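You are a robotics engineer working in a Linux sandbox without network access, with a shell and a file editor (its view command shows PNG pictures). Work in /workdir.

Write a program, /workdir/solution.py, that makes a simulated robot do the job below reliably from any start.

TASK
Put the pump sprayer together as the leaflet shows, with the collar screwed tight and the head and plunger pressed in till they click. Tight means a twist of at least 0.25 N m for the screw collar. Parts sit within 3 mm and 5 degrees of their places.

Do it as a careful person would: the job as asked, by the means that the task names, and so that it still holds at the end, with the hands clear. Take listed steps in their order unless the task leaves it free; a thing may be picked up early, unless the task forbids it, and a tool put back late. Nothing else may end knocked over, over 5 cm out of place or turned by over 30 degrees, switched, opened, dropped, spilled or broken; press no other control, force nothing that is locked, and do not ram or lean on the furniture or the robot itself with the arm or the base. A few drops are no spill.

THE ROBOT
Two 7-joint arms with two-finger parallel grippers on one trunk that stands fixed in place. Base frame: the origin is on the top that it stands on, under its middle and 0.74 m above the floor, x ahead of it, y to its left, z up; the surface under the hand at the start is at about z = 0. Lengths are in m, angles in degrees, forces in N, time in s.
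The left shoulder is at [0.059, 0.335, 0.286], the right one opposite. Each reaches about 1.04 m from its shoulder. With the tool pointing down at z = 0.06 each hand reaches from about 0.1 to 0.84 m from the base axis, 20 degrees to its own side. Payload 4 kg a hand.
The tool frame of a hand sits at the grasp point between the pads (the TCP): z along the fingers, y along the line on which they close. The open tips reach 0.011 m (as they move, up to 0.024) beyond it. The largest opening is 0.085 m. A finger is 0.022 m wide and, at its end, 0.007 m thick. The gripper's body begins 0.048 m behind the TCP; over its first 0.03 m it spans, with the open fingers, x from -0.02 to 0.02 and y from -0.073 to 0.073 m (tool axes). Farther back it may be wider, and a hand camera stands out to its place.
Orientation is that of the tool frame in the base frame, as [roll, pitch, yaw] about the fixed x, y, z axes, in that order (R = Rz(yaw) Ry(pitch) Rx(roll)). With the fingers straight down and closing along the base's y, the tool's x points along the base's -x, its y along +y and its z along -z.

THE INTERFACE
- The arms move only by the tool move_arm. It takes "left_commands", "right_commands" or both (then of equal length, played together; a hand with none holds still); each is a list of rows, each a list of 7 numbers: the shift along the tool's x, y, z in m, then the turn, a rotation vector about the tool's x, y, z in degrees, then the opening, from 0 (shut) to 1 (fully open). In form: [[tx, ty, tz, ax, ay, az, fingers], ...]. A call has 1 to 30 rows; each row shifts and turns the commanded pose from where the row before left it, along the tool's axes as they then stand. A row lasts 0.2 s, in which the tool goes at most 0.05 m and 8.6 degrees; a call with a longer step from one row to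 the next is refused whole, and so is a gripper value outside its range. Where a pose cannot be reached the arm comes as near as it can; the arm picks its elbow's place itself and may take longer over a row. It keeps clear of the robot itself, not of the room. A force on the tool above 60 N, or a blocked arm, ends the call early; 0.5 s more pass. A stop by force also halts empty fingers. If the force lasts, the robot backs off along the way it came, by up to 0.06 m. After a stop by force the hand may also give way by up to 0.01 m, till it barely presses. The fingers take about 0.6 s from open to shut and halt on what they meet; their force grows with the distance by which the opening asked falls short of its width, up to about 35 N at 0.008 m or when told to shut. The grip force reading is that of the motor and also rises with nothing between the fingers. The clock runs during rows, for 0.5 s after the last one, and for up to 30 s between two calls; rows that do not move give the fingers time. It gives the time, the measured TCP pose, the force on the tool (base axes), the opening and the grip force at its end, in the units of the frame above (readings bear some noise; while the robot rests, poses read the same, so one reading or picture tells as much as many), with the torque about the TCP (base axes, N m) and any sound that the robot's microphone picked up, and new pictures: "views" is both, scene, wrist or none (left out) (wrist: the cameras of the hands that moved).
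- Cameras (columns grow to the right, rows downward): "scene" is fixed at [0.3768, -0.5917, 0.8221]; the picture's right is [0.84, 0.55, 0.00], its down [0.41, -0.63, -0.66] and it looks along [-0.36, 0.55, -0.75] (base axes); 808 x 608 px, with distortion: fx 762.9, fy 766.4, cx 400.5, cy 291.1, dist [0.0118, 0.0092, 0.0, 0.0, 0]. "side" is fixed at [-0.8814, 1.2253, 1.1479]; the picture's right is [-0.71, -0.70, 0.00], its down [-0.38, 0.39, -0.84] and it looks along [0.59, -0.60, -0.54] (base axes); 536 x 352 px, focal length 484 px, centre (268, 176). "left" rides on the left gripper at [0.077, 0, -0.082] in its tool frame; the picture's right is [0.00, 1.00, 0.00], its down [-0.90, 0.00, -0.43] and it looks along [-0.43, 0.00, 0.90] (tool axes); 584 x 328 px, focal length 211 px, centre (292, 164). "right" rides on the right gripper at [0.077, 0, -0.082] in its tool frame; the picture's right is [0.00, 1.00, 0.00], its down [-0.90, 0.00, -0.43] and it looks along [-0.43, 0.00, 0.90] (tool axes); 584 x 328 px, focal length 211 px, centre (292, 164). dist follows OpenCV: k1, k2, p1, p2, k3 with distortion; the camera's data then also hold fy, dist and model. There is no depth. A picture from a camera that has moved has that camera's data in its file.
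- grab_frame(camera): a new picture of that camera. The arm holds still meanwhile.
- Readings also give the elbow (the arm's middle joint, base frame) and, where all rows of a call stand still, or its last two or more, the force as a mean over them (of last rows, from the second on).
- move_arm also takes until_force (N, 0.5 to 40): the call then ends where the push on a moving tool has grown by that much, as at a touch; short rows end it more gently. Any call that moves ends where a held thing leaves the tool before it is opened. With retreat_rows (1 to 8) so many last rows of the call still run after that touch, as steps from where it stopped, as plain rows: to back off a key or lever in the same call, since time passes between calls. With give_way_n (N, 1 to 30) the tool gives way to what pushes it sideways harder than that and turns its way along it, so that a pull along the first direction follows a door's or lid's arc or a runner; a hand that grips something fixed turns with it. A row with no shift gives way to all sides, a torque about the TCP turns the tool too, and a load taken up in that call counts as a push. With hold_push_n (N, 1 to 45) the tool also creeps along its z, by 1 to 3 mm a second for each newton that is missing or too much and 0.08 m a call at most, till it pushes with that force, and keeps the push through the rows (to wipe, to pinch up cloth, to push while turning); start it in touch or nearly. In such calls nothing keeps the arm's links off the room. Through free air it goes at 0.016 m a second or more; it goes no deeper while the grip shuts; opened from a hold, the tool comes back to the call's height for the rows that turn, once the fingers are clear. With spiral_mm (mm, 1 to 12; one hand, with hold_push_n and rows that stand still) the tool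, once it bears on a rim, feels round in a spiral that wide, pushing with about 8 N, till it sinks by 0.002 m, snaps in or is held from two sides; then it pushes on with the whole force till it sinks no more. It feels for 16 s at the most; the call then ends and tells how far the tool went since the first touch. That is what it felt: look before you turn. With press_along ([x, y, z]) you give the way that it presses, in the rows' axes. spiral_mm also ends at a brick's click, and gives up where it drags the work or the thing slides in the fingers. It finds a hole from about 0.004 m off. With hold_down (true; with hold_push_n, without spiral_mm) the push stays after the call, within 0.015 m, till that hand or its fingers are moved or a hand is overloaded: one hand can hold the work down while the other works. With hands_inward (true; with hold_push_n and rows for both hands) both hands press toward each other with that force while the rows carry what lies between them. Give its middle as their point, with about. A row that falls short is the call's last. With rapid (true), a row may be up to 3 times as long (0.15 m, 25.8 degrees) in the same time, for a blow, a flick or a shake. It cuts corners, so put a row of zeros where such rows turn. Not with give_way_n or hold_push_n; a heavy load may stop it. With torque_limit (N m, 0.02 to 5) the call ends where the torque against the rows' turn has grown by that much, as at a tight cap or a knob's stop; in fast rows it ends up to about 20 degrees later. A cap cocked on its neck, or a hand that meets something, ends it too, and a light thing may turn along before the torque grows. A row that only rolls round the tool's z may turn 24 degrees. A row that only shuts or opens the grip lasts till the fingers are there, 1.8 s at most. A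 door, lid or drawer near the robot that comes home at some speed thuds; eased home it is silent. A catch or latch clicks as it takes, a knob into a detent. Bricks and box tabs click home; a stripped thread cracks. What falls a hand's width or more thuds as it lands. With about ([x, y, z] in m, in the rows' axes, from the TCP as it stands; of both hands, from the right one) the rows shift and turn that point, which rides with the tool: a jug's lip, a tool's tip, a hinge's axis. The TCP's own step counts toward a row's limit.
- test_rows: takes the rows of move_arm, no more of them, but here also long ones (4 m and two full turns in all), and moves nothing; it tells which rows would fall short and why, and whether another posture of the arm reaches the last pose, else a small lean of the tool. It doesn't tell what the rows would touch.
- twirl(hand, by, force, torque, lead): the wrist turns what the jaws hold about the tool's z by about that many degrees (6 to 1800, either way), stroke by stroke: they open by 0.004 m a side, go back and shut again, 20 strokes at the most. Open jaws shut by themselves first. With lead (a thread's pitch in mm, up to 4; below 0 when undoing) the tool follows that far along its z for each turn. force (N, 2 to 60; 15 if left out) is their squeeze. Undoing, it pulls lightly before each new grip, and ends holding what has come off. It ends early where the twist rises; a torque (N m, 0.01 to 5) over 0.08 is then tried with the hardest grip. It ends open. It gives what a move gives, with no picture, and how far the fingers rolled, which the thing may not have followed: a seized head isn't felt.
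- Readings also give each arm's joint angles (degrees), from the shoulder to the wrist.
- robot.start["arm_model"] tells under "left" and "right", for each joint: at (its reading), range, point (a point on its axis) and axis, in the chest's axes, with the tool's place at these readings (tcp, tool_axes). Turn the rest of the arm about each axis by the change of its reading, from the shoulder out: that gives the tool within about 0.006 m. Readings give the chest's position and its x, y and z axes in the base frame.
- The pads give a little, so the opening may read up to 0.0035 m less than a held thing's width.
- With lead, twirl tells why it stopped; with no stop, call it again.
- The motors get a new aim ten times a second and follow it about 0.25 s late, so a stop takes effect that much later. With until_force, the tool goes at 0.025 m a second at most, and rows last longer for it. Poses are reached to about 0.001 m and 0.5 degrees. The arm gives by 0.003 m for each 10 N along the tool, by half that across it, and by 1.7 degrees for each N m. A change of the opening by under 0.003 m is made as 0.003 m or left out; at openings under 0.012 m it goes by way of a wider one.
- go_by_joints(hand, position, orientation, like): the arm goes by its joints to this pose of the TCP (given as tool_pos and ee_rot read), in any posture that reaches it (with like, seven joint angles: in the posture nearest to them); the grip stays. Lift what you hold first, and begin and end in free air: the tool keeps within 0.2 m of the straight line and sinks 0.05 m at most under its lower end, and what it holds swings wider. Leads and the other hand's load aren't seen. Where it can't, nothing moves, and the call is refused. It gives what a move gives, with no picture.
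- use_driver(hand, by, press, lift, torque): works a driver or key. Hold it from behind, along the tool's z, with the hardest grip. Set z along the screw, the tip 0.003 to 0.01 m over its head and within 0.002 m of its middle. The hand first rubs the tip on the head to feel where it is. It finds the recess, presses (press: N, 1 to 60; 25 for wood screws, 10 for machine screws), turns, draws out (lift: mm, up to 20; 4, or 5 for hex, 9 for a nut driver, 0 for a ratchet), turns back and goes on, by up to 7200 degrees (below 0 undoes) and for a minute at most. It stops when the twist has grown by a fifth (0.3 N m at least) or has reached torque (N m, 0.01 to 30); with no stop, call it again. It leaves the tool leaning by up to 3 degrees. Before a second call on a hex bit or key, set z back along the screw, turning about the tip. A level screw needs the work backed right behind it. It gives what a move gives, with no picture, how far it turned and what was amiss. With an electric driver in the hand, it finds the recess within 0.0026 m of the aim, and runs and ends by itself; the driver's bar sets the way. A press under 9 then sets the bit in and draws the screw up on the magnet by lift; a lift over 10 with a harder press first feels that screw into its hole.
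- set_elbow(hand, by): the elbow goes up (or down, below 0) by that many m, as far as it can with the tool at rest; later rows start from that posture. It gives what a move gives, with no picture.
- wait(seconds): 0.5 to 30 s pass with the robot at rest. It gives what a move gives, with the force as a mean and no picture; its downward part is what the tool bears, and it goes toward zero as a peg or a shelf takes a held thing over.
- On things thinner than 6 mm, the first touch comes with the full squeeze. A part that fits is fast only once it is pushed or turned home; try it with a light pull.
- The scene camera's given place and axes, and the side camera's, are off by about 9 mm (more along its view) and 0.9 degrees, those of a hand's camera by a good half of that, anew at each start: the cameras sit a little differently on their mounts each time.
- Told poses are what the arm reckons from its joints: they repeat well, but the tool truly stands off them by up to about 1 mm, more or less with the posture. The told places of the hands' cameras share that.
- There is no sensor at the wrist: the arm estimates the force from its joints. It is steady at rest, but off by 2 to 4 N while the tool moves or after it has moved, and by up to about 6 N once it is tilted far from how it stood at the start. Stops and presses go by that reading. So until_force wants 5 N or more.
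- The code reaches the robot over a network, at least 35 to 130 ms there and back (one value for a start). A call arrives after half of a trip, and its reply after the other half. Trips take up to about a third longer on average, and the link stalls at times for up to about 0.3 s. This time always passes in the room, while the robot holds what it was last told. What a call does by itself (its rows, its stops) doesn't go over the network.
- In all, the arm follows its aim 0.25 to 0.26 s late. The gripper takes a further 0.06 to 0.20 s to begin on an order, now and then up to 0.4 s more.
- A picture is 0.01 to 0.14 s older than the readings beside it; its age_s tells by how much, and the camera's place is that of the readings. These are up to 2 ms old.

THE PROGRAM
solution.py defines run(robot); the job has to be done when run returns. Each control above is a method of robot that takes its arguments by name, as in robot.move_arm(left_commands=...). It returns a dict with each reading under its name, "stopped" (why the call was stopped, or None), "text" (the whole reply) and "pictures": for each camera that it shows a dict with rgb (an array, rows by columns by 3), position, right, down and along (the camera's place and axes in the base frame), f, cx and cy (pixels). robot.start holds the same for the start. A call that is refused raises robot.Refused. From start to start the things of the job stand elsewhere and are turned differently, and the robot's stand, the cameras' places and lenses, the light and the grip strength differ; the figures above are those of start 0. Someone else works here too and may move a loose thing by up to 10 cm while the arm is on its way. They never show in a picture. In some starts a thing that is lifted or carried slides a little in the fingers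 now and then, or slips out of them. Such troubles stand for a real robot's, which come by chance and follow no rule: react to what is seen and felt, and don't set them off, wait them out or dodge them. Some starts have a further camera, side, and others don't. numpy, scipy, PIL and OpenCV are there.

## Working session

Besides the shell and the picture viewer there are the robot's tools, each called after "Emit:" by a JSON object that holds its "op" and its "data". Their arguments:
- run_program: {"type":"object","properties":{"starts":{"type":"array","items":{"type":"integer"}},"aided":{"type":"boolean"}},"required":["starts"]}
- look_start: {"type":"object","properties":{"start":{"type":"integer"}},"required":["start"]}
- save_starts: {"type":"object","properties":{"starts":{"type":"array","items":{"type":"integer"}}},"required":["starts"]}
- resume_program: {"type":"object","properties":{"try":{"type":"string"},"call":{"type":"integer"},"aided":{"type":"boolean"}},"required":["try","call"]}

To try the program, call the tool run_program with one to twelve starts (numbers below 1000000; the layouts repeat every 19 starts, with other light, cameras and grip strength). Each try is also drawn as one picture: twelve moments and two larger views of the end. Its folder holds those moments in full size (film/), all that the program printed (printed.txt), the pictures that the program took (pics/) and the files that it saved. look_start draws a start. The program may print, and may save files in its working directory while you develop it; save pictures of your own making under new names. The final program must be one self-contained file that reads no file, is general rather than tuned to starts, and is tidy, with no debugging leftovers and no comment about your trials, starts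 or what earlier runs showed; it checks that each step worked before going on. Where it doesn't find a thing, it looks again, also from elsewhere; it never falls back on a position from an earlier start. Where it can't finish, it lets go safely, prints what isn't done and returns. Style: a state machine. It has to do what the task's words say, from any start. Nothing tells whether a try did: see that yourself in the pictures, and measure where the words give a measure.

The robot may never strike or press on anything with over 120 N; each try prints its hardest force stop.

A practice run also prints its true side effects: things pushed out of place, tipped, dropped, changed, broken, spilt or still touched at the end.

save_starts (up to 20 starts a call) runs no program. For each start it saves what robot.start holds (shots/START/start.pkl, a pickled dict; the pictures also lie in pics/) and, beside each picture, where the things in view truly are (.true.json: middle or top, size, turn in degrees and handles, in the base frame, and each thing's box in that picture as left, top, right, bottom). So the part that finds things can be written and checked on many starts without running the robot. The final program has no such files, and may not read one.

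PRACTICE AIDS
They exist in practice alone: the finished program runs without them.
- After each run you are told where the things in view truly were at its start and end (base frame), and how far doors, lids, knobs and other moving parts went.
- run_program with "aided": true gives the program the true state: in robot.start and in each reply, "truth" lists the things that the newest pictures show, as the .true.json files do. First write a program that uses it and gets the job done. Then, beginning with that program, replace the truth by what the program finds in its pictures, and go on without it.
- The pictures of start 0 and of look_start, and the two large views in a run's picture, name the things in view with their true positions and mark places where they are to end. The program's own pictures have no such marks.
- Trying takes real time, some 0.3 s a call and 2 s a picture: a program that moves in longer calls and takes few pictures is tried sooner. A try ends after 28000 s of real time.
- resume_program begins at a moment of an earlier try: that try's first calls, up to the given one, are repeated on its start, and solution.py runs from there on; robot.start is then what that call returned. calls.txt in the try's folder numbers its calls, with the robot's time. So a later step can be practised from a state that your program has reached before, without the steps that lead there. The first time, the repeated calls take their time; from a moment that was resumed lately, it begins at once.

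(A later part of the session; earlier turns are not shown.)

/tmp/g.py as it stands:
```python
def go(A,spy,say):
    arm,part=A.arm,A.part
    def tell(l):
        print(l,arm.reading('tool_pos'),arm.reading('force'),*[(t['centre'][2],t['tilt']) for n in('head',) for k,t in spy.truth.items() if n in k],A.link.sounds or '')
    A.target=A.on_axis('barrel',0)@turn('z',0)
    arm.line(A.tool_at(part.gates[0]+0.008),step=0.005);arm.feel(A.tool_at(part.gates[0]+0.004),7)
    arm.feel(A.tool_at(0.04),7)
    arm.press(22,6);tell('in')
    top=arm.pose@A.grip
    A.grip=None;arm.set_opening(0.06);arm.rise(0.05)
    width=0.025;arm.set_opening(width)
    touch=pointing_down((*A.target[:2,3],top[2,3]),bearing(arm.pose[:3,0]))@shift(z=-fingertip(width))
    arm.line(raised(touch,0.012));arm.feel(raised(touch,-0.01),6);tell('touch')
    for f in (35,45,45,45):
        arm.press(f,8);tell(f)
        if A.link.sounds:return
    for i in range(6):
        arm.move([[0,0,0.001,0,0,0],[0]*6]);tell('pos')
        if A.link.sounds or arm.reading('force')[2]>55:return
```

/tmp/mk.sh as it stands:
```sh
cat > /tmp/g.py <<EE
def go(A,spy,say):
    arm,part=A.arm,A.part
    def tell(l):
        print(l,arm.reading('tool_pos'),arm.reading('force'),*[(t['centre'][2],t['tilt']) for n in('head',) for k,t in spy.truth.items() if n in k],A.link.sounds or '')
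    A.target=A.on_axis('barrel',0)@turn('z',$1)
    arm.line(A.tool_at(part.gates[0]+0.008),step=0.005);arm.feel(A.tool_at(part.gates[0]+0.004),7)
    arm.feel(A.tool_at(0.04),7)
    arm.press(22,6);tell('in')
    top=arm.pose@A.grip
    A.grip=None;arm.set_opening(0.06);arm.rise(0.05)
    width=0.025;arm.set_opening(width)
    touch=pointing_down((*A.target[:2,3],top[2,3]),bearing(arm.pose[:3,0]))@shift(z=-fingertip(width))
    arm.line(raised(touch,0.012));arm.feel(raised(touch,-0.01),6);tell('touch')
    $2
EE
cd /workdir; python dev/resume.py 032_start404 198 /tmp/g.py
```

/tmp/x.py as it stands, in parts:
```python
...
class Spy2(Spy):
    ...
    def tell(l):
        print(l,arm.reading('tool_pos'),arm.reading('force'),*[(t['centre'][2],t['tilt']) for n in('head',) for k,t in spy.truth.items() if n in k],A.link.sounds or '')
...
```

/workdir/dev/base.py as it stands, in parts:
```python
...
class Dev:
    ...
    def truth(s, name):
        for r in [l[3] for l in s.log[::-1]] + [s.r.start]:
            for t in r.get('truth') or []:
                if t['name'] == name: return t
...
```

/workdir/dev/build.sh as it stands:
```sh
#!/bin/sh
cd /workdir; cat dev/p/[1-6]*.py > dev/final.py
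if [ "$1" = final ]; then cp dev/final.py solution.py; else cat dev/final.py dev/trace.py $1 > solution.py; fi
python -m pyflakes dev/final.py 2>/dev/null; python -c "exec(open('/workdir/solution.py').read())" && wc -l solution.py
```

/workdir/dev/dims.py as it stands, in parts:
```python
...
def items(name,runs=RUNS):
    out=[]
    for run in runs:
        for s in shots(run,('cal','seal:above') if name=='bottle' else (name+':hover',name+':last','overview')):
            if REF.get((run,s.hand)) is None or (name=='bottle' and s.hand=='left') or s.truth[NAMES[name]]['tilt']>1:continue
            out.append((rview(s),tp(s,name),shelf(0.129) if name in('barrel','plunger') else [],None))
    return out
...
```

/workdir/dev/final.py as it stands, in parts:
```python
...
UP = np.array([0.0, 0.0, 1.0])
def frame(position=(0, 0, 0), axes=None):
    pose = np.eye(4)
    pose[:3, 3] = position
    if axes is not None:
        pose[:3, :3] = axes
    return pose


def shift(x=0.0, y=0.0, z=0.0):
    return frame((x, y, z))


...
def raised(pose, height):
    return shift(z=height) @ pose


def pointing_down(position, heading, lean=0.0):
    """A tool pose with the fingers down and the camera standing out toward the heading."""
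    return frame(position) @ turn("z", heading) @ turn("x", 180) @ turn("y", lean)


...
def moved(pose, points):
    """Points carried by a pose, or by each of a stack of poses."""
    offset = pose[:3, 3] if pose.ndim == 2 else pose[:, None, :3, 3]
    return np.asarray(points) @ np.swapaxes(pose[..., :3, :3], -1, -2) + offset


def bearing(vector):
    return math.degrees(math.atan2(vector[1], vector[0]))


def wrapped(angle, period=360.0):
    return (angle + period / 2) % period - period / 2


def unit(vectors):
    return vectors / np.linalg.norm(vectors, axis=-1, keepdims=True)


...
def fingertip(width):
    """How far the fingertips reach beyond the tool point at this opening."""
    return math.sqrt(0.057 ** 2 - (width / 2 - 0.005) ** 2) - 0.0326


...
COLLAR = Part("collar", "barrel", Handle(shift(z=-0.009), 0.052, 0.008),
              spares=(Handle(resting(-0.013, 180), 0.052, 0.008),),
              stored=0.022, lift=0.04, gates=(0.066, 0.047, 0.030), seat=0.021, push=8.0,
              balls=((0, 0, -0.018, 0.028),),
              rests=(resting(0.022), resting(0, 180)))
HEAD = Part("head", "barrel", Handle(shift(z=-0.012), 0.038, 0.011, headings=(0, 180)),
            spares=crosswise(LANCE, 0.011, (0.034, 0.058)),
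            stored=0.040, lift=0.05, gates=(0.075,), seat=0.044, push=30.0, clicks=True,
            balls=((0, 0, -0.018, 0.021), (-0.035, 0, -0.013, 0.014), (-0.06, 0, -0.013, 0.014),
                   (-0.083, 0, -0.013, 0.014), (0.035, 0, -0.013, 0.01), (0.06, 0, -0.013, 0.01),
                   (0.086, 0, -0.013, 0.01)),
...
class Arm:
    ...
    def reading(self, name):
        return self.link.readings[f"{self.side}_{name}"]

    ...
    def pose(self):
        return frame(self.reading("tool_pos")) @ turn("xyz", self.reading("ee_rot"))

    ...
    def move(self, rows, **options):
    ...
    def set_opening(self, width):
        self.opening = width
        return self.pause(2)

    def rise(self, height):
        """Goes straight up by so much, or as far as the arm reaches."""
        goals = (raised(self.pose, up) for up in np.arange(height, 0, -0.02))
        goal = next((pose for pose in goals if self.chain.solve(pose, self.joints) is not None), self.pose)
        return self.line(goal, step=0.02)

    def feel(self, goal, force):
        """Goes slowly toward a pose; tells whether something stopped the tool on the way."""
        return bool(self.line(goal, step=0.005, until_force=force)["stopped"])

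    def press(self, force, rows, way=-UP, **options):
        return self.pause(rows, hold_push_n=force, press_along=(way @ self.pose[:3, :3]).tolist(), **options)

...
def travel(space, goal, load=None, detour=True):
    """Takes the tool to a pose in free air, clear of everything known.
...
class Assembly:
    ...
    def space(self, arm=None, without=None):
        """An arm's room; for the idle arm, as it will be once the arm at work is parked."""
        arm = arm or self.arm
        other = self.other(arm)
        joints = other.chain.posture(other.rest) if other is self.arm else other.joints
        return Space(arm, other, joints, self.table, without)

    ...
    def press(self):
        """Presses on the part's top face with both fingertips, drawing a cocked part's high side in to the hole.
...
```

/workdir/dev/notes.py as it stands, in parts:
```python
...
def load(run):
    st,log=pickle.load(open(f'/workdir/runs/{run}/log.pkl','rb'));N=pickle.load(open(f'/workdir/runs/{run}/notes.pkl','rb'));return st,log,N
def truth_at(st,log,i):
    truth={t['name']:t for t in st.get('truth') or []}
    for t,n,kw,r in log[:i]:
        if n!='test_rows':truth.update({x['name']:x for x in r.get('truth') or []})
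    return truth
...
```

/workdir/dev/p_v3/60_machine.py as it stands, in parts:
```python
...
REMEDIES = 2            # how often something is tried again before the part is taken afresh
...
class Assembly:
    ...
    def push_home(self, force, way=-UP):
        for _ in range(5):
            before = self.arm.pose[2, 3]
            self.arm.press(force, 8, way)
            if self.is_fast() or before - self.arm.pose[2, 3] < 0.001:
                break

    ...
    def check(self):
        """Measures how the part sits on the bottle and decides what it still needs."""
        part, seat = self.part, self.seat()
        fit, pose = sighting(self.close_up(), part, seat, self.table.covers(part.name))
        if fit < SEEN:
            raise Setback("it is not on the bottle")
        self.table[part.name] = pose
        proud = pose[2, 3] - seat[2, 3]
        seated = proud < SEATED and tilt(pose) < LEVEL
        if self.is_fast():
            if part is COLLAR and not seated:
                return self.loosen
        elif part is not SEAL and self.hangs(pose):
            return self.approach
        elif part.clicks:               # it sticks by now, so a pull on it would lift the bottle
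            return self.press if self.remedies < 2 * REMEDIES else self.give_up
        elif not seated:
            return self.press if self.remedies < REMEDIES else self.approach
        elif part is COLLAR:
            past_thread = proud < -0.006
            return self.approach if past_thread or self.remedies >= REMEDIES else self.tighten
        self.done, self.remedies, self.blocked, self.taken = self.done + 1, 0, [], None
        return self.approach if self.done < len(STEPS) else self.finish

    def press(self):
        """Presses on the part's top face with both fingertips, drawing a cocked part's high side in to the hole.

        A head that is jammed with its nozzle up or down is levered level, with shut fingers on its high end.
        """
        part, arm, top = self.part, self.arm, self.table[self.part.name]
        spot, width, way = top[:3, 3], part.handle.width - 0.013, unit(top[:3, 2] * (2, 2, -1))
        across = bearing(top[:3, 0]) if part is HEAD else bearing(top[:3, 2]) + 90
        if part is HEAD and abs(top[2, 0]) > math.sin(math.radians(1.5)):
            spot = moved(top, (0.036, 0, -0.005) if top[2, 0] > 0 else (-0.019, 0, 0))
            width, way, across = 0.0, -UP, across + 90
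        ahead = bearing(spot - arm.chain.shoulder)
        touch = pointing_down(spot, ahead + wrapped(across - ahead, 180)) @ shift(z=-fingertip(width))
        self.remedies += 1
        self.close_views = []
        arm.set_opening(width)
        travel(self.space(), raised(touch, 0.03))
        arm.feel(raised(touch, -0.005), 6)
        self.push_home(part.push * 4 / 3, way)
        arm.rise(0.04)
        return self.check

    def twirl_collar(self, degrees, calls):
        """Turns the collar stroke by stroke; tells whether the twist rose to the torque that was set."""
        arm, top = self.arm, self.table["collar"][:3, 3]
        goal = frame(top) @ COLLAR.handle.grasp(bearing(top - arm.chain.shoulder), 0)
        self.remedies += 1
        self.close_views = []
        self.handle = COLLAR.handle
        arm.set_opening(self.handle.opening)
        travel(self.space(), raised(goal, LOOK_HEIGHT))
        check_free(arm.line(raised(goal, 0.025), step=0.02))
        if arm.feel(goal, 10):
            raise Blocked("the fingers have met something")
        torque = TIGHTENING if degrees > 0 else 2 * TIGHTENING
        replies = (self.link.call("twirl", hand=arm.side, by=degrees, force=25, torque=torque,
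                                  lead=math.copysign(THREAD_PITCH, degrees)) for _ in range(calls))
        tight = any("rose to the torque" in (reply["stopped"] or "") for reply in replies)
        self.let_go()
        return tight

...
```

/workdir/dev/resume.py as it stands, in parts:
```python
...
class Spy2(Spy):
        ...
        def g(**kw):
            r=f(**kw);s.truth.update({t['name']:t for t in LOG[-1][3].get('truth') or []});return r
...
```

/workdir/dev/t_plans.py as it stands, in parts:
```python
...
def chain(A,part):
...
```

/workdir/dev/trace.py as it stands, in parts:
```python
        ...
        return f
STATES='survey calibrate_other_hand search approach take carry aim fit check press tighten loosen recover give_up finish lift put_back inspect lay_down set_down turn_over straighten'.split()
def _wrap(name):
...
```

Emit:
{"op": "resume_program", "data": {"try": "032_start404", "call": 198, "aided": true}}

```text
start 404: the program ran to its end; ended at 732 s after 13 calls; force stops 0; side effects: pump barrel is still touched; pump head is still touched; picture: runs/038_start404/film.png
truly, at the start (base frame, m): neck seal middle [0.032, 0.084, 0.006], turned -73.0 degrees; pump barrel middle [0.23, 0.27, 0.092], turned -90.0 degrees; screw collar middle [0.072, -0.177, 0.011], turned -78.0 degrees; sprayer head middle [0.25, -0.248, 0.025], turned -90.0 degrees; pump plunger middle [0.23, 0.21, 0.099], turned -90.0 degrees; sprayer leaflet middle [0.443, 0.076, 0.133], turned -91.0 degrees; sprayer bottle middle [0.21, 0.0, 0.069], turned -90.0 degrees
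truly, at the end (base frame, m): pump barrel middle [0.21, -0.001, 0.095], turned 62.0 degrees; screw collar middle [0.21, -0.001, 0.13], turned -67.0 degrees; sprayer head middle [0.211, 0.001, 0.156], turned -91.0 degrees; pump plunger middle [0.23, 0.21, 0.099], turned -90.0 degrees; sprayer bottle middle [0.21, 0.0, 0.069], turned -90.0 degrees; sprayer leaflet middle [0.444, 0.076, 0.133], turned -91.0 degrees
in [0.2099, -0.0012, 0.1844] [-0.4, 3.6, 21.5] (0.169, 0) 
touch [0.2102, 0.0001, 0.2089] [1.0, 1.7, -0.3] (0.169, 0) 
35 [0.2098, -0.0001, 0.2067] [-4.0, 10.5, 31.2] (0.167, 1) 
45 [0.2085, -0.0008, 0.207] [0.1, 0.4, 2.6] (0.167, 1) 
45 [0.2096, -0.0018, 0.1978] [0.1, 5.5, 28.0] (0.158, 1) 
45 [0.2088, -0.0037, 0.1902] [-4.6, 5.4, 32.2] (0.156, 1) ['snap']
```

```bash
cd /workdir; python - <<'E'
import pickle
st,log=pickle.load(open('runs/038_start404/log.pkl','rb'))
for t,n,kw,r in log[-5:]:
    print({k:v for k,v in kw.items() if 'comm' not in k},{k:v for k,v in r.items() if not k.startswith(('right','chest','truth','pictures','left_joint','left_elbow'))})
E
```

```text
{'until_force': 6} {'stopped': "stopped in row 5 (left hand): the force on the tool changed by as much as was asked; the commanded pose now lies on the row's line, as far along as the tool got", 'time': 722.8, 'left_tool_pos': [0.2102, 0.0001, 0.2089], 'left_ee_rot': [179.9, 0.2, -89.8], 'left_force': [1.0, 1.7, -0.3], 'left_wrist_torque': [-0.18, 0.21, 0.05], 'left_gripper_width': 0.0248, 'left_grip_force': 0.1, "left joints allow a turn about the tool's z of": [230.0, -210.0], 'stopped in row 5 (left hand)': "the force on the tool changed by as much as was asked; the commanded pose now lies on the row's line, as far along as the tool got"}
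{'hold_push_n': 35, 'press_along': [0.003490651415223733, -0.0017453177327606498, 0.9999923845803573]} {'stopped': None, 'time': 725.5, 'left_tool_pos': [0.2098, -0.0001, 0.2067], 'left_ee_rot': [179.8, -0.6, -89.9], 'left_force': [-4.0, 10.5, 31.2], 'left_mean force': [-2.42, 9.14, 29.75], 'left_wrist_torque': [-0.24, 0.5, 0.04], 'left_gripper_width': 0.0227, 'left_grip_force': 2.8, "left joints allow a turn about the tool's z of": [230.0, -250.0]}
{'hold_push_n': 45, 'press_along': [-0.010471784116245792, -0.003490460020591765, 0.9999390773573494]} {'stopped': 'stopped in row 1 (left hand): the held thing left the tool; the commanded pose is now the measured one', 'time': 726.1, 'left_tool_pos': [0.2085, -0.0008, 0.207], 'left_ee_rot': [179.5, -0.6, -90.2], 'left_force': [0.1, 0.4, 2.6], 'left_wrist_torque': [0.19, -0.03, 0.02], 'left_gripper_width': 0.0248, 'left_grip_force': 0.0, "left joints allow a turn about the tool's z of": [230.0, -250.0], 'stopped in row 1 (left hand)': 'the held thing left the tool; the commanded pose is now the measured one'}
{'hold_push_n': 45, 'press_along': [-0.010471784116245792, -0.0087260570168957, 0.9999070945174661]} {'stopped': None, 'time': 728.9, 'left_tool_pos': [0.2096, -0.0018, 0.1978], 'left_ee_rot': [179.8, -1.1, -90.1], 'left_force': [0.1, 5.5, 28.0], 'left_mean force': [-1.89, 8.4, 33.52], 'left_wrist_torque': [0.05, 0.16, -0.02], 'left_gripper_width': 0.022, 'left_grip_force': 2.0, "left joints allow a turn about the tool's z of": [230.0, -250.0]}
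{'hold_push_n': 45, 'press_along': [-0.019197442399689672, -0.0034900081304802457, 0.9998096209021793]} {'stopped': None, 'time': 731.6, 'left_tool_pos': [0.2088, -0.0037, 0.1902], 'left_ee_rot': [179.8, -1.6, -90.2], 'left_force': [-4.6, 5.4, 32.2], 'left_mean force': [-1.74, 6.65, 39.47], 'left_wrist_torque': [-0.44, 0.04, 0.15], 'left_gripper_width': 0.0324, 'left_grip_force': 15.6, "left joints allow a turn about the tool's z of": [230.0, -250.0], 'heard': 'snap'}
```

```bash
cd /workdir; cat > /tmp/body.txt <<'E'
for f in (45,45,45,45):
        r=arm.press(f,8);tell((f,arm.width,bool(r['stopped'])))
        if A.link.sounds:return
    for i in range(6):
        arm.move([[0,0,0.001,0,0,0],[0]*6]);tell('pos')
        if A.link.sounds or arm.reading('force')[2]>55:return
E
sh /tmp/mk.sh 39 "$(cat /tmp/body.txt)"
```

```text
1797 solution.py
```

Emit:
{"op": "resume_program", "data": {"try": "032_start404", "call": 198, "aided": true}}

```text
start 404: the program ran to its end; ended at 726 s after 10 calls; force stops 0; side effects: pump barrel is still touched; pump head is still touched; picture: runs/039_start404/film.png
truly, at the start (base frame, m): neck seal middle [0.032, 0.084, 0.006], turned -73.0 degrees; pump barrel middle [0.23, 0.27, 0.092], turned -90.0 degrees; screw collar middle [0.072, -0.177, 0.011], turned -78.0 degrees; sprayer head middle [0.25, -0.248, 0.025], turned -90.0 degrees; pump plunger middle [0.23, 0.21, 0.099], turned -90.0 degrees; sprayer leaflet middle [0.443, 0.076, 0.133], turned -91.0 degrees; sprayer bottle middle [0.21, 0.0, 0.069], turned -90.0 degrees
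truly, at the end (base frame, m): pump barrel middle [0.21, 0.0, 0.095], turned 63.0 degrees; screw collar middle [0.21, 0.0, 0.13], turned -67.0 degrees; sprayer head middle [0.208, 0.001, 0.156], turned -51.0 degrees; pump plunger middle [0.23, 0.21, 0.099], turned -90.0 degrees; sprayer bottle middle [0.21, 0.0, 0.069], turned -90.0 degrees; sprayer leaflet middle [0.444, 0.076, 0.133], turned -91.0 degrees
in [0.2104, -0.0007, 0.184] [-3.2, 3.7, 22.1] (0.169, 1) 
touch [0.2102, -0.0006, 0.2085] [0.2, 0.3, 0.7] (0.169, 1) 
(45, 0.0241, False) [0.2112, -0.0009, 0.1956] [-1.7, 3.3, 28.8] (0.156, 1) ['snap']
```

```bash
sh /tmp/mk.sh 32 "$(cat /tmp/body.txt)"
```

```text
1797 solution.py
```

Emit:
{"op": "resume_program", "data": {"try": "032_start404", "call": 198, "aided": true}}

```text
start 404: the program ran to its end; ended at 726 s after 10 calls; force stops 0; side effects: pump barrel is still touched; pump head is still touched; picture: runs/040_start404/film.png
truly, at the start (base frame, m): neck seal middle [0.032, 0.084, 0.006], turned -73.0 degrees; pump barrel middle [0.23, 0.27, 0.092], turned -90.0 degrees; screw collar middle [0.072, -0.177, 0.011], turned -78.0 degrees; sprayer head middle [0.25, -0.248, 0.025], turned -90.0 degrees; pump plunger middle [0.23, 0.21, 0.099], turned -90.0 degrees; sprayer leaflet middle [0.443, 0.076, 0.133], turned -91.0 degrees; sprayer bottle middle [0.21, 0.0, 0.069], turned -90.0 degrees
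truly, at the end (base frame, m): pump barrel middle [0.21, -0.001, 0.095], turned 62.0 degrees; screw collar middle [0.211, -0.001, 0.13], turned -67.0 degrees; sprayer head middle [0.209, 0.0, 0.156], turned -59.0 degrees; pump plunger middle [0.23, 0.21, 0.099], turned -90.0 degrees; sprayer bottle middle [0.211, -0.001, 0.069], turned -90.0 degrees; sprayer leaflet middle [0.444, 0.076, 0.133], turned -91.0 degrees
in [0.2103, -0.0007, 0.1844] [0.8, 2.3, 14.3] (0.169, 2) 
touch [0.2103, -0.0001, 0.209] [-0.1, 0.6, 2.0] (0.17, 1) 
(45, 0.0248, False) [0.2106, -0.0012, 0.1952] [-4.7, 10.4, 44.0] (0.156, 0) ['snap']
```

```bash
sh /tmp/mk.sh 5 "$(cat /tmp/body.txt)"
```

```text
1797 solution.py
```

Emit:
{"op": "resume_program", "data": {"try": "032_start404", "call": 198, "aided": true}}

```text
start 404: the program ran to its end; ended at 725 s after 10 calls; force stops 0; side effects: pump barrel is still touched; pump head is still touched; picture: runs/041_start404/film.png
truly, at the start (base frame, m): neck seal middle [0.032, 0.084, 0.006], turned -73.0 degrees; pump barrel middle [0.23, 0.27, 0.092], turned -90.0 degrees; screw collar middle [0.072, -0.177, 0.011], turned -78.0 degrees; sprayer head middle [0.25, -0.248, 0.025], turned -90.0 degrees; pump plunger middle [0.23, 0.21, 0.099], turned -90.0 degrees; sprayer leaflet middle [0.443, 0.076, 0.133], turned -91.0 degrees; sprayer bottle middle [0.21, 0.0, 0.069], turned -90.0 degrees
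truly, at the end (base frame, m): pump barrel middle [0.21, -0.001, 0.095], turned 62.0 degrees; screw collar middle [0.21, -0.001, 0.13], turned -67.0 degrees; sprayer head middle [0.211, 0.001, 0.156], turned -85.0 degrees; pump plunger middle [0.23, 0.21, 0.099], turned -90.0 degrees; sprayer bottle middle [0.21, -0.001, 0.069], turned -90.0 degrees; sprayer leaflet middle [0.444, 0.076, 0.133], turned -91.0 degrees
in [0.2109, -0.0007, 0.1845] [-0.8, 3.5, 21.9] (0.169, 0) 
touch [0.2101, -0.0003, 0.209] [0.2, 1.5, -0.2] (0.169, 0) 
(45, 0.0248, False) [0.2106, -0.0012, 0.1954] [-2.5, 5.9, 35.1] (0.156, 1) ['snap']
```

```bash
cd /workdir; export OMP_NUM_THREADS=1; cat > /tmp/sc.py <<'E'
exec(open('/workdir/dev/notes.py').read().split("if __name__")[0])
import glob
for f in sorted(glob.glob('/workdir/runs/02[3-5]*/notes.pkl')+glob.glob('/workdir/runs/03[01]*/notes.pkl')):
    run=f.split('/')[3];st,log,N=load(run)
    if not any(n['state']=='inspect' and n['part']=='barrel' for n in N):continue
    for n in N:
        if n['part']=='barrel' and n['state'] in('fit',):
            tr=truth_at(st,log,n['i']).get('pump barrel');est=bearing(n['table']['barrel'][:3,0])
            print(run,n['state'],round(est),tr['yaw'],round(wrapped(tr['yaw']-est,45)),round(wrapped(tr['yaw']-est,90)))
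st,log,N=load('032_start404');print([round(bearing(n['table']['barrel'][:3,0])) for n in N if n['part']=='barrel' and n['state']=='fit'])
E
python /tmp/sc.py; cat > /tmp/g.py <<'EE'
def go(A,spy,say):
    arm,part=A.arm,A.part
    def tell(l):
        print(l,arm.reading('tool_pos'),arm.reading('force'),*[(t['centre'][2],t['tilt']) for n in('head',) for k,t in spy.truth.items() if n in k],A.link.sounds or '')
    top=A.table['head'];width=0.025;arm.set_opening(width)
    touch=pointing_down(top[:3,3],-90)@shift(z=-fingertip(width))
    travel(A.space(),raised(touch,0.03));arm.feel(raised(touch,-0.005),6);tell('touch')
    for f in (45,45,45,45):
        r=arm.press(f,8);tell((f,arm.width,bool(r['stopped'])))
        if A.link.sounds:return
EE
python dev/resume.py 032_start404 209 /tmp/g.py
```

```text
024_start200 fit 10 126.0 -19 26
024_start203 fit 130 38.0 -2 -2
030_start303 fit 29 100.0 -19 -19
[50]
1788 solution.py
```

Emit:
{"op": "resume_program", "data": {"try": "032_start404", "call": 209, "aided": true}}

```text
start 404: the program ran to its end; ended at 761 s after 8 calls; force stops 0; side effects: pump head is still touched; picture: runs/042_start404/film.png
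truly, at the start (base frame, m): neck seal middle [0.032, 0.084, 0.006], turned -73.0 degrees; pump barrel middle [0.23, 0.27, 0.092], turned -90.0 degrees; screw collar middle [0.072, -0.177, 0.011], turned -78.0 degrees; sprayer head middle [0.25, -0.248, 0.025], turned -90.0 degrees; pump plunger middle [0.23, 0.21, 0.099], turned -90.0 degrees; sprayer leaflet middle [0.443, 0.076, 0.133], turned -91.0 degrees; sprayer bottle middle [0.21, 0.0, 0.069], turned -90.0 degrees
truly, at the end (base frame, m): pump barrel middle [0.21, -0.001, 0.095], turned 62.0 degrees; screw collar middle [0.211, -0.001, 0.13], turned -67.0 degrees; sprayer head middle [0.211, 0.001, 0.167], turned -90.0 degrees; pump plunger middle [0.23, 0.21, 0.099], turned -90.0 degrees; sprayer bottle middle [0.211, -0.001, 0.069], turned -90.0 degrees; sprayer leaflet middle [0.444, 0.076, 0.133], turned -91.0 degrees
touch [0.2103, 0.0001, 0.2088] [0.3, 2.8, 1.2] (0.169, 2) 
(45, 0.0231, False) [0.2106, -0.0005, 0.2075] [-3.7, 12.6, 44.6] (0.168, 2) 
(45, 0.0237, False) [0.2107, -0.0003, 0.2072] [-5.2, 13.3, 43.9] (0.168, 3) 
(45, 0.0241, False) [0.2105, -0.0002, 0.207] [-5.5, 13.1, 44.9] (0.168, 3) 
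(45, 0.0241, False) [0.2103, -0.0003, 0.207] [-5.2, 12.6, 45.2] (0.167, 3)
```

```bash
cd /workdir; export OMP_NUM_THREADS=1; cat > /tmp/sc.py <<'E'
exec(open('/workdir/dev/notes.py').read().split("if __name__")[0])
st,log,N=load('032_start404')
for n in N:
    if n['part']=='head' and n['state']=='check': print(n['table']['head'][:3,2].round(3),n['table']['head'][:3,3].round(4))
import pickle
for run in('042_start404','038_start404','033_start404'):
  st,log=pickle.load(open(f'/workdir/runs/{run}/log.pkl','rb'))
  for t,n,kw,r in log[-6:]:
    print(r['left_ee_rot'],r['left_force'],r['left_wrist_torque'],[(x['centre'],x['size'],x['foot_top_z'],x['tilt']) for x in r.get('truth') or [] if 'head' in x['name']])
E
python /tmp/sc.py; cat > /tmp/mk2.sh <<'E'
cat > /tmp/g.py <<EE
def go(A,spy,say):
    arm,part=A.arm,A.part
    def tell(l):
        print(l,arm.reading('tool_pos'),arm.reading('force'),*[(t['centre'][2],t['tilt'],t['foot_top_z']) for n in('head',) for k,t in spy.truth.items() if n in k],A.link.sounds or '')
    top=A.table['head']
    def touch(spot,width,heading):
        arm.rise(0.02);arm.set_opening(width)
        t=pointing_down(moved(top,spot),heading)@shift(z=-fingertip(width))
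        travel(A.space(),raised(t,0.03));arm.feel(raised(t,-0.015),6);tell('touch')
$(cat /tmp/body.txt)
EE
cd /workdir; python dev/resume.py 032_start404 209 /tmp/g.py
E
cat > /tmp/body.txt <<'E'
    touch((0,0,0),0.025,-90)
    for w in ((0,0.35),(0.35,0),(0,-0.35),(-0.35,0),(0,0.35),(0,0)):
        r=arm.press(45,6,unit(np.array([*w,-1.0])));tell((w,arm.width,bool(r['stopped'])))
        if A.link.sounds:return
E
sh /tmp/mk2.sh
```

```text
[0.022 0.02  1.   ] [0.2104 0.0004 0.1835]
[0.006 0.034 0.999] [0.2109 0.0004 0.1821]
[0.006 0.034 0.999] [0.2109 0.0007 0.1821]
[0.006 0.034 0.999] [0.2109 0.0004 0.1823]
[0.006 0.035 0.999] [0.211  0.0003 0.182 ]
[179.9, 0.1, -90.2] [0.4, 0.2, -1.1] [0.04, 0.0, 0.01] [([0.21, 0.002, 0.169], [0.188, 0.038, 0.031], [0.15, 0.188], 2)]
[179.9, 0.1, -90.1] [0.3, 2.8, 1.2] [-0.24, 0.09, -0.02] [([0.21, 0.002, 0.169], [0.188, 0.038, 0.031], [0.15, 0.188], 2)]
[179.7, -0.8, -90.0] [-3.7, 12.6, 44.6] [-0.01, 0.54, -0.26] [([0.21, 0.001, 0.168], [0.188, 0.038, 0.031], [0.148, 0.187], 2)]
[179.7, -1.0, -90.0] [-5.2, 13.3, 43.9] [-0.11, 0.43, -0.11] [([0.211, 0.001, 0.168], [0.188, 0.038, 0.031], [0.148, 0.187], 3)]
[179.8, -1.1, -90.0] [-5.5, 13.1, 44.9] [-0.14, 0.23, -0.11] [([0.211, 0.001, 0.168], [0.188, 0.038, 0.031], [0.147, 0.188], 3)]
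[179.8, -1.1, -90.0] [-5.2, 12.6, 45.2] [-0.07, 0.28, -0.08] [([0.211, 0.001, 0.167], [0.188, 0.038, 0.031], [0.147, 0.188], 3)]
[179.9, 0.2, -89.8] [-0.3, 1.1, 0.1] [-0.03, -0.15, 0.04] [([0.21, 0.002, 0.169], [0.188, 0.038, 0.031], [0.153, 0.186], 0)]
[179.9, 0.2, -89.8] [1.0, 1.7, -0.3] [-0.18, 0.21, 0.05] [([0.21, 0.002, 0.169], [0.188, 0.038, 0.031], [0.153, 0.186], 0)]
[179.8, -0.6, -89.9] [-4.0, 10.5, 31.2] [-0.24, 0.5, 0.04] [([0.21, 0.001, 0.167], [0.188, 0.038, 0.031], [0.15, 0.185], 1)]
[179.5, -0.6, -90.2] [0.1, 0.4, 2.6] [0.19, -0.03, 0.02] [([0.21, 0.002, 0.167], [0.188, 0.038, 0.031], [0.149, 0.185], 1)]
[179.8, -1.1, -90.1] [0.1, 5.5, 28.0] [0.05, 0.16, -0.02] [([0.21, 0.001, 0.158], [0.188, 0.038, 0.031], [0.141, 0.176], 1)]
[179.8, -1.6, -90.2] [-4.6, 5.4, 32.2] [-0.44, 0.04, 0.15] [([0.211, 0.001, 0.156], [0.188, 0.038, 0.031], [0.14, 0.173], 1)]
[-179.9, -0.7, -80.6] [2.2, 2.7, 20.4] [-0.05, 0.28, -0.49] [([0.21, 0.002, 0.168], [0.188, 0.038, 0.031], [0.149, 0.187], 2)]
[-180.0, -0.9, -69.8] [1.4, 2.9, 24.3] [0.07, 0.21, -0.11] [([0.21, 0.002, 0.168], [0.188, 0.038, 0.031], [0.149, 0.187], 2)]
[179.9, -0.9, -61.4] [3.1, 0.7, 25.3] [0.46, -0.08, -0.85] [([0.21, 0.002, 0.168], [0.188, 0.038, 0.031], [0.149, 0.187], 2)]
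[179.7, -1.0, -67.4] [-0.8, 4.6, 25.4] [-0.09, 0.13, 1.03] [([0.21, 0.002, 0.168], [0.188, 0.038, 0.031], [0.149, 0.188], 2)]
[179.7, -1.0, -77.3] [-1.7, 4.8, 26.1] [0.4, 0.05, 0.91] [([0.21, 0.002, 0.168], [0.188, 0.038, 0.031], [0.149, 0.188], 3)]
[179.9, -0.7, -87.8] [-0.7, 9.3, 22.0] [-0.17, 0.27, 0.71] [([0.21, 0.002, 0.168], [0.188, 0.038, 0.031], [0.149, 0.188], 3)]
1791 solution.py
```

Emit:
{"op": "resume_program", "data": {"try": "032_start404", "call": 209, "aided": true}}

```text
start 404: the program ran to its end; ended at 763 s after 10 calls; force stops 0; side effects: pump head is still touched; picture: runs/043_start404/film.png
truly, at the start (base frame, m): neck seal middle [0.032, 0.084, 0.006], turned -73.0 degrees; pump barrel middle [0.23, 0.27, 0.092], turned -90.0 degrees; screw collar middle [0.072, -0.177, 0.011], turned -78.0 degrees; sprayer head middle [0.25, -0.248, 0.025], turned -90.0 degrees; pump plunger middle [0.23, 0.21, 0.099], turned -90.0 degrees; sprayer leaflet middle [0.443, 0.076, 0.133], turned -91.0 degrees; sprayer bottle middle [0.21, 0.0, 0.069], turned -90.0 degrees
truly, at the end (base frame, m): pump barrel middle [0.21, 0.0, 0.095], turned 62.0 degrees; screw collar middle [0.211, 0.0, 0.13], turned -67.0 degrees; sprayer head middle [0.211, 0.002, 0.167], turned -90.0 degrees; pump plunger middle [0.23, 0.21, 0.099], turned -90.0 degrees; sprayer bottle middle [0.211, 0.0, 0.069], turned -90.0 degrees; sprayer leaflet middle [0.444, 0.076, 0.133], turned -91.0 degrees
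touch [0.2104, 0.0002, 0.209] [1.7, 3.3, 2.1] (0.169, 2, [0.15, 0.188]) 
((0, 0.35), 0.0237, False) [0.2105, 0.0009, 0.2072] [-2.7, 0.4, 46.2] (0.168, 3, [0.148, 0.188]) 
((0.35, 0), 0.0237, False) [0.2107, 0.0009, 0.2071] [-2.4, 0.3, 45.9] (0.168, 3, [0.148, 0.188]) 
((0, -0.35), 0.0237, False) [0.2108, 0.0009, 0.207] [-2.6, 0.8, 48.2] (0.168, 3, [0.147, 0.188]) 
((-0.35, 0), 0.0237, False) [0.2109, 0.0009, 0.2069] [-2.7, 1.5, 50.2] (0.168, 3, [0.147, 0.188]) 
((0, 0.35), 0.0237, False) [0.211, 0.0008, 0.2068] [-2.5, 0.8, 48.0] (0.167, 3, [0.147, 0.188]) 
((0, 0), 0.0237, False) [0.211, 0.0009, 0.2067] [-2.1, -0.3, 43.9] (0.167, 3, [0.147, 0.188])
```

```bash
cd /workdir; cat > /tmp/body.txt <<'E'
    level=frame(top[:3,3],A.table['nest'][:3,:3])
    a,b=moved(level,[(-0.066,0,-0.0038),(0.0155,0,0)])
    width=np.linalg.norm(b-a)-0.007
    y=unit(b-a);x=np.cross(y,-UP);x=unit(x)
    if x[0]<0:x,y=-x,-y
    t=frame((a+b)/2,np.c_[x,y,np.cross(x,y)])@shift(z=-fingertip(width))
    arm.rise(0.02);arm.set_opening(width)
    travel(A.space(),raised(t,0.03));arm.feel(raised(t,-0.005),6);tell('touch')
    for f in (15,25,35,45,45):
        r=arm.press(f,6);tell((f,arm.width,bool(r['stopped']),spy.truth['sprayer bottle']['tilt']))
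        if A.link.sounds:return
E
sh /tmp/mk2.sh
```

```text
1798 solution.py
```

Emit:
{"op": "resume_program", "data": {"try": "032_start404", "call": 209, "aided": true}}

```text
start 404: the program ran to its end; ended at 757 s after 9 calls; force stops 0; side effects: pump head is still touched; picture: runs/044_start404/film.png
truly, at the start (base frame, m): neck seal middle [0.032, 0.084, 0.006], turned -73.0 degrees; pump barrel middle [0.23, 0.27, 0.092], turned -90.0 degrees; screw collar middle [0.072, -0.177, 0.011], turned -78.0 degrees; sprayer head middle [0.25, -0.248, 0.025], turned -90.0 degrees; pump plunger middle [0.23, 0.21, 0.099], turned -90.0 degrees; sprayer leaflet middle [0.443, 0.076, 0.133], turned -91.0 degrees; sprayer bottle middle [0.21, 0.0, 0.069], turned -90.0 degrees
truly, at the end (base frame, m): pump barrel middle [0.21, -0.001, 0.095], turned 62.0 degrees; screw collar middle [0.21, -0.001, 0.13], turned -67.0 degrees; sprayer head middle [0.21, 0.001, 0.167], turned -90.0 degrees; pump plunger middle [0.23, 0.21, 0.099], turned -90.0 degrees; sprayer bottle middle [0.21, -0.001, 0.069], turned -90.0 degrees; sprayer leaflet middle [0.444, 0.076, 0.133], turned -91.0 degrees
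touch [0.2098, -0.0252, 0.1986] [0.1, 2.7, 4.7] (0.169, 2, [0.15, 0.188]) 
(15, 0.0724, False, 0) [0.21, -0.0258, 0.1978] [-0.7, 3.2, 14.5] (0.169, 2, [0.15, 0.188]) 
(25, 0.0768, False, 0) [0.2101, -0.0271, 0.1957] [-0.6, 4.8, 31.5] (0.169, 2, [0.149, 0.188]) 
(35, 0.0772, False, 0) [0.2102, -0.0274, 0.1952] [-0.7, 4.9, 34.9] (0.168, 2, [0.149, 0.188]) 
(45, 0.0792, False, 0) [0.2105, -0.0278, 0.194] [-3.6, 6.1, 47.4] (0.168, 3, [0.148, 0.187]) 
(45, 0.0792, False, 0) [0.2106, -0.028, 0.1936] [-1.1, 7.5, 47.2] (0.167, 3, [0.147, 0.187])
```

```bash
cd /workdir; cat > /tmp/body.txt <<'E'
    level=frame(top[:3,3],A.table['nest'][:3,:3])
    t=pointing_down(moved(top,(-0.04,0,-0.012)),-90)@shift(z=0.007-fingertip(0.021))
    arm.rise(0.02);arm.set_opening(0.045)
    travel(A.space(),raised(t,0.04));arm.feel(t,8);arm.set_opening(0);tell('grip')
    about=(np.linalg.inv(arm.pose)@top)[:3,3].tolist()
    def tell2(l): tell((l,arm.width,arm.reading('wrist_torque'),spy.truth['sprayer bottle']['tilt'],[spy.truth[k]['yaw'] for k in('sprayer head','pump barrel','sprayer bottle')]))
    for f in (12,20,25):
        arm.press(f,6);tell2(f)
        if A.link.sounds:return
    for d in (6,6,-12,-6,-6,12):
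        about=(np.linalg.inv(arm.pose)@top)[:3,3].tolist()
        arm.move([[0,0,0,0,0,d/3]]*3,hold_push_n=20,about=about);tell2(d)
        if A.link.sounds:return
E
sh /tmp/mk2.sh
```

```text
1800 solution.py
```

Emit:
{"op": "resume_program", "data": {"try": "032_start404", "call": 209, "aided": true}}

```text
start 404: the program ran to its end; ended at 765 s after 14 calls; force stops 0; side effects: pump head is still touched; picture: runs/045_start404/film.png
truly, at the start (base frame, m): neck seal middle [0.032, 0.084, 0.006], turned -73.0 degrees; pump barrel middle [0.23, 0.27, 0.092], turned -90.0 degrees; screw collar middle [0.072, -0.177, 0.011], turned -78.0 degrees; sprayer head middle [0.25, -0.248, 0.025], turned -90.0 degrees; pump plunger middle [0.23, 0.21, 0.099], turned -90.0 degrees; sprayer leaflet middle [0.443, 0.076, 0.133], turned -91.0 degrees; sprayer bottle middle [0.21, 0.0, 0.069], turned -90.0 degrees
truly, at the end (base frame, m): pump barrel middle [0.21, 0.0, 0.095], turned 72.0 degrees; screw collar middle [0.21, -0.001, 0.13], turned -61.0 degrees; sprayer head middle [0.21, 0.001, 0.168], turned -87.0 degrees; pump plunger middle [0.23, 0.21, 0.099], turned -90.0 degrees; sprayer bottle middle [0.21, 0.0, 0.069], turned -91.0 degrees; sprayer leaflet middle [0.444, 0.076, 0.133], turned -91.0 degrees
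grip [0.2097, -0.04, 0.1891] [1.5, 0.2, 0.9] (0.169, 2, [0.15, 0.188]) 
(12, 0.022, [0.05, 0.17, 0.04], 0, [-90.0, 62.0, -90.0]) [0.2098, -0.0402, 0.1889] [1.2, 1.3, 11.0] (0.169, 2, [0.15, 0.188]) 
(20, 0.022, [0.23, 0.28, 0.04], 0, [-90.0, 62.0, -90.0]) [0.21, -0.0406, 0.1887] [0.5, 3.6, 21.0] (0.169, 2, [0.15, 0.188]) 
(25, 0.022, [0.0, 0.25, 0.0], 0, [-90.0, 62.0, -90.0]) [0.21, -0.0411, 0.1877] [0.7, 4.5, 23.4] (0.169, 1, [0.151, 0.187]) 
(6, 0.0224, [0.4, 0.24, 0.58], 0, [-94.0, 61.0, -91.0]) [0.2075, -0.0407, 0.1868] [3.5, 0.6, 16.3] (0.169, 0, [0.153, 0.185]) 
(6, 0.0224, [0.34, 0.3, 0.5], 0, [-100.0, 61.0, -91.0]) [0.2031, -0.0401, 0.1831] [4.2, 1.3, 13.8] (0.168, 3, [0.148, 0.188]) 
(-12, 0.0241, [0.03, -0.16, -0.93], 0, [-97.0, 63.0, -89.0]) [0.205, -0.0408, 0.1818] [-7.6, 3.7, 18.7] (0.168, 3, [0.147, 0.189]) 
(-6, 0.0256, [0.1, 0.08, -1.04], 0, [-96.0, 64.0, -89.0]) [0.2066, -0.041, 0.1812] [-11.4, 3.2, 18.9] (0.168, 3, [0.147, 0.189]) 
(-6, 0.026, [0.03, 0.14, -0.56], 1, [-89.0, 70.0, -89.0]) [0.2124, -0.0413, 0.1809] [-8.4, 1.3, 17.6] (0.168, 3, [0.147, 0.189]) 
(12, 0.0224, [0.01, 0.01, 0.69], 0, [-87.0, 72.0, -91.0]) [0.2119, -0.0418, 0.1796] [1.7, 1.7, 18.4] (0.168, 4, [0.146, 0.189])
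```

```bash
cd /workdir; cat > /tmp/body.txt <<'E'
    touch((0,0,0),0.025,-90)
    r=arm.press(45,6);tell(45)
    for i in range(6):
        r=arm.move([[0,0,0.001,0,0,0],[0]*6,[0]*6,[0]*6]);tell(('pos',r['stopped']))
        if A.link.sounds or r['stopped']:return
E
sh /tmp/mk2.sh
```

```text
1792 solution.py
```

Emit:
{"op": "resume_program", "data": {"try": "032_start404", "call": 209, "aided": true}}

```text
start 404: the program ran to its end; ended at 762 s after 11 calls; force stops 0; side effects: pump head is still touched; picture: runs/046_start404/film.png
truly, at the start (base frame, m): neck seal middle [0.032, 0.084, 0.006], turned -73.0 degrees; pump barrel middle [0.23, 0.27, 0.092], turned -90.0 degrees; screw collar middle [0.072, -0.177, 0.011], turned -78.0 degrees; sprayer head middle [0.25, -0.248, 0.025], turned -90.0 degrees; pump plunger middle [0.23, 0.21, 0.099], turned -90.0 degrees; sprayer leaflet middle [0.443, 0.076, 0.133], turned -91.0 degrees; sprayer bottle middle [0.21, 0.0, 0.069], turned -90.0 degrees
truly, at the end (base frame, m): pump barrel middle [0.21, -0.001, 0.095], turned 62.0 degrees; screw collar middle [0.211, -0.001, 0.13], turned -67.0 degrees; sprayer head middle [0.211, 0.001, 0.167], turned -90.0 degrees; pump plunger middle [0.23, 0.21, 0.099], turned -90.0 degrees; sprayer bottle middle [0.211, -0.001, 0.069], turned -90.0 degrees; sprayer leaflet middle [0.444, 0.076, 0.133], turned -91.0 degrees
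touch [0.2105, 0.0002, 0.2089] [2.4, 1.4, 0.9] (0.169, 2, [0.15, 0.188]) 
45 [0.2099, -0.0002, 0.2075] [-2.4, 12.1, 40.4] (0.168, 2, [0.149, 0.188]) 
('pos', None) [0.2102, -0.0001, 0.2075] [-2.8, 12.2, 43.7] (0.168, 2, [0.148, 0.188]) 
('pos', None) [0.2101, -0.0001, 0.2073] [-1.5, 13.7, 46.1] (0.168, 3, [0.148, 0.188]) 
('pos', None) [0.2102, -0.0001, 0.2072] [-1.5, 13.2, 45.4] (0.168, 3, [0.148, 0.188]) 
('pos', None) [0.2102, -0.0001, 0.2071] [-2.0, 14.5, 48.4] (0.168, 3, [0.148, 0.188]) 
('pos', None) [0.2102, -0.0002, 0.2069] [-2.4, 15.0, 51.0] (0.168, 3, [0.147, 0.188]) 
('pos', None) [0.2105, -0.0002, 0.2068] [-3.6, 15.1, 52.9] (0.167, 3, [0.147, 0.187])
```

```bash
cd /workdir; cat > /tmp/body.txt <<'E'
    touch((-0.04,0,-0.004),0.016,-90)
    for f in (30,40,45):
        r=arm.press(f,6);tell((f,arm.width,r['stopped'],spy.truth['sprayer bottle']['tilt']))
        if A.link.sounds:return
    arm.set_opening(0.03)
    touch((0,0,-0.003),0.025,-90)
    for f in (45,45):
        r=arm.press(f,8);tell((f,arm.width,r['stopped']))
        if A.link.sounds:return
E
sh /tmp/mk2.sh
```

```text
1796 solution.py
```

Emit:
{"op": "resume_program", "data": {"try": "032_start404", "call": 209, "aided": true}}

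```text
start 404: the program ran to its end; ended at 771 s after 15 calls; force stops 0; side effects: pump head is still touched; picture: runs/047_start404/film.png
truly, at the start (base frame, m): neck seal middle [0.032, 0.084, 0.006], turned -73.0 degrees; pump barrel middle [0.23, 0.27, 0.092], turned -90.0 degrees; screw collar middle [0.072, -0.177, 0.011], turned -78.0 degrees; sprayer head middle [0.25, -0.248, 0.025], turned -90.0 degrees; pump plunger middle [0.23, 0.21, 0.099], turned -90.0 degrees; sprayer leaflet middle [0.443, 0.076, 0.133], turned -91.0 degrees; sprayer bottle middle [0.21, 0.0, 0.069], turned -90.0 degrees
truly, at the end (base frame, m): pump barrel middle [0.21, -0.001, 0.095], turned 62.0 degrees; screw collar middle [0.21, -0.001, 0.13], turned -67.0 degrees; sprayer head middle [0.21, 0.001, 0.167], turned -90.0 degrees; pump plunger middle [0.23, 0.21, 0.099], turned -90.0 degrees; sprayer bottle middle [0.21, -0.001, 0.069], turned -90.0 degrees; sprayer leaflet middle [0.444, 0.076, 0.133], turned -91.0 degrees
touch [0.2094, -0.0395, 0.2048] [0.7, 1.6, 0.4] (0.169, 2, [0.15, 0.188]) 
(30, 0.0164, None, 1) [0.2103, -0.0422, 0.2025] [-0.8, 3.6, 29.7] (0.169, 1, [0.153, 0.185]) 
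(40, 0.0144, None, 1) [0.2102, -0.0433, 0.1996] [-1.4, 4.4, 41.0] (0.168, 4, [0.146, 0.191]) 
(45, 0.0144, None, 1) [0.2102, -0.0431, 0.1994] [-2.0, 4.7, 44.8] (0.168, 4, [0.146, 0.191]) 
touch [0.2103, 0.0001, 0.209] [0.8, 0.5, 1.0] (0.169, 3, [0.149, 0.188]) 
(45, 0.0227, None) [0.2119, -0.0006, 0.2069] [-3.6, 11.1, 45.3] (0.167, 3, [0.147, 0.187]) 
(45, 0.0227, None) [0.2119, -0.0007, 0.2067] [-3.3, 11.0, 45.6] (0.167, 3, [0.147, 0.187])
```

```bash
cd /workdir; python - <<'E'
p='dev/p/60_machine.py';s=open(p).read()
a=s.index("    def press(self):");b=s.index("    def twirl_collar(self")
s=s[:a]+'''    def touch(self, spot, width):
        """Sets both fingertips down on a spot of the part, so far apart and side by side across its slope."""
        arm, top = self.arm, self.table[self.part.name]
        spot = moved(top, spot)
        along = bearing(top[:3, 0]) if self.part is HEAD else bearing(top[:3, 2]) + 90
        ahead = bearing(spot - arm.chain.shoulder)
        goal = pointing_down(spot, ahead + wrapped(along - ahead, 180)) @ shift(z=-fingertip(width))
        self.remedies += 1
        self.close_views = []
        arm.set_opening(width)
        travel(self.space(), raised(goal, 0.03))
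        arm.feel(raised(goal, -0.005), 6)

    def press(self):
        """Presses on the part's top face, drawing a cocked part's high side in to the hole."""
        self.touch((0, 0, 0), self.part.handle.width - 0.013)
        self.push_home(1.5 * self.part.push, unit(self.table[self.part.name][:3, 2] * (2, 2, -1)))
        self.arm.rise(0.04)
        return self.check

    def level(self):
        """Eases the high end of a jammed head down to the level: its lance, or its handle beside the trigger."""
        slope = self.table["head"][2, 0]
        lever, width = (0.036, 0.0) if slope > 0 else (-0.04, 0.016)
        self.touch((lever, 0, -0.005), width)
        height = self.arm.pose[2, 3] - lever * slope
        for force in range(10, 43, 4):
            if self.arm.pose[2, 3] > height:
                self.arm.press(force, 3)
        self.arm.rise(0.04)
        return self.check

'''+s[b:]
s=s.replace('''        elif part.clicks:               # it sticks by now, so a pull on it would lift the bottle
            return self.press if self.remedies < 2 * REMEDIES else self.give_up
''','''        elif part.clicks:               # it sticks by now, so a pull on it would lift the bottle
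            askew = part is HEAD and abs(pose[2, 0]) > math.sin(math.radians(1.2))
            return self.level if askew else self.press
''')
open(p,'w').write(s)
p='dev/trace.py';s=open(p).read();s=s.replace("straighten'","straighten level'");open(p,'w').write(s)
E
cat > /tmp/g.py <<'EE'
def go(A,spy,say):
    arm=A.arm
    def tell(l):
        print(l,*[(t['centre'][2],t['tilt'],t['foot_top_z']) for n in('head',) for k,t in spy.truth.items() if n in k],A.table['head'][2,0].round(3),A.fast-{COLLAR} and 'FAST')
    st=A.check
    for i in range(15):
        n=st.__name__;st=st();tell(n)
        if A.part is not HEAD:return
EE
python dev/resume.py 032_start404 209 /tmp/g.py
```

```text
1797 solution.py
```

Emit:
{"op": "resume_program", "data": {"try": "032_start404", "call": 209, "aided": true}}

```text
start 404: the program ran to its end; ended at 1008 s after 98 calls; force stops 0; side effects: none; picture: runs/048_start404/film.png
truly, at the start (base frame, m): neck seal middle [0.032, 0.084, 0.006], turned -73.0 degrees; pump barrel middle [0.23, 0.27, 0.092], turned -90.0 degrees; screw collar middle [0.072, -0.177, 0.011], turned -78.0 degrees; sprayer head middle [0.25, -0.248, 0.025], turned -90.0 degrees; pump plunger middle [0.23, 0.21, 0.099], turned -90.0 degrees; sprayer leaflet middle [0.443, 0.076, 0.133], turned -91.0 degrees; sprayer bottle middle [0.21, 0.0, 0.069], turned -90.0 degrees
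truly, at the end (base frame, m): pump barrel middle [0.21, 0.0, 0.095], turned 62.0 degrees; screw collar middle [0.21, 0.0, 0.13], turned -67.0 degrees; sprayer head middle [0.211, 0.002, 0.157], turned -90.0 degrees; pump plunger middle [0.23, 0.21, 0.099], turned -90.0 degrees; sprayer bottle middle [0.21, 0.0, 0.069], turned -90.0 degrees; sprayer leaflet middle [0.444, 0.076, 0.133], turned -91.0 degrees
check (0.169, 2, [0.15, 0.188]) -0.028 set()
level (0.169, 1, [0.151, 0.187]) -0.028 set()
check (0.169, 1, [0.151, 0.187]) -0.019 set()
press (0.167, 3, [0.147, 0.187]) -0.019 set()
check (0.167, 3, [0.147, 0.187]) -0.031 set()
level (0.167, 2, [0.148, 0.187]) -0.031 set()
check (0.167, 2, [0.148, 0.187]) -0.033 set()
level (0.167, 2, [0.148, 0.186]) -0.033 set()
check (0.167, 2, [0.148, 0.186]) -0.029 set()
level (0.167, 2, [0.149, 0.186]) -0.029 set()
check (0.167, 2, [0.149, 0.186]) -0.027 set()
level (0.167, 1, [0.15, 0.184]) -0.027 set()
check (0.167, 1, [0.15, 0.184]) -0.02 set()
press (0.157, 1, [0.14, 0.174]) -0.02 FAST
check (0.157, 1, [0.14, 0.174]) -0.014 FAST
```

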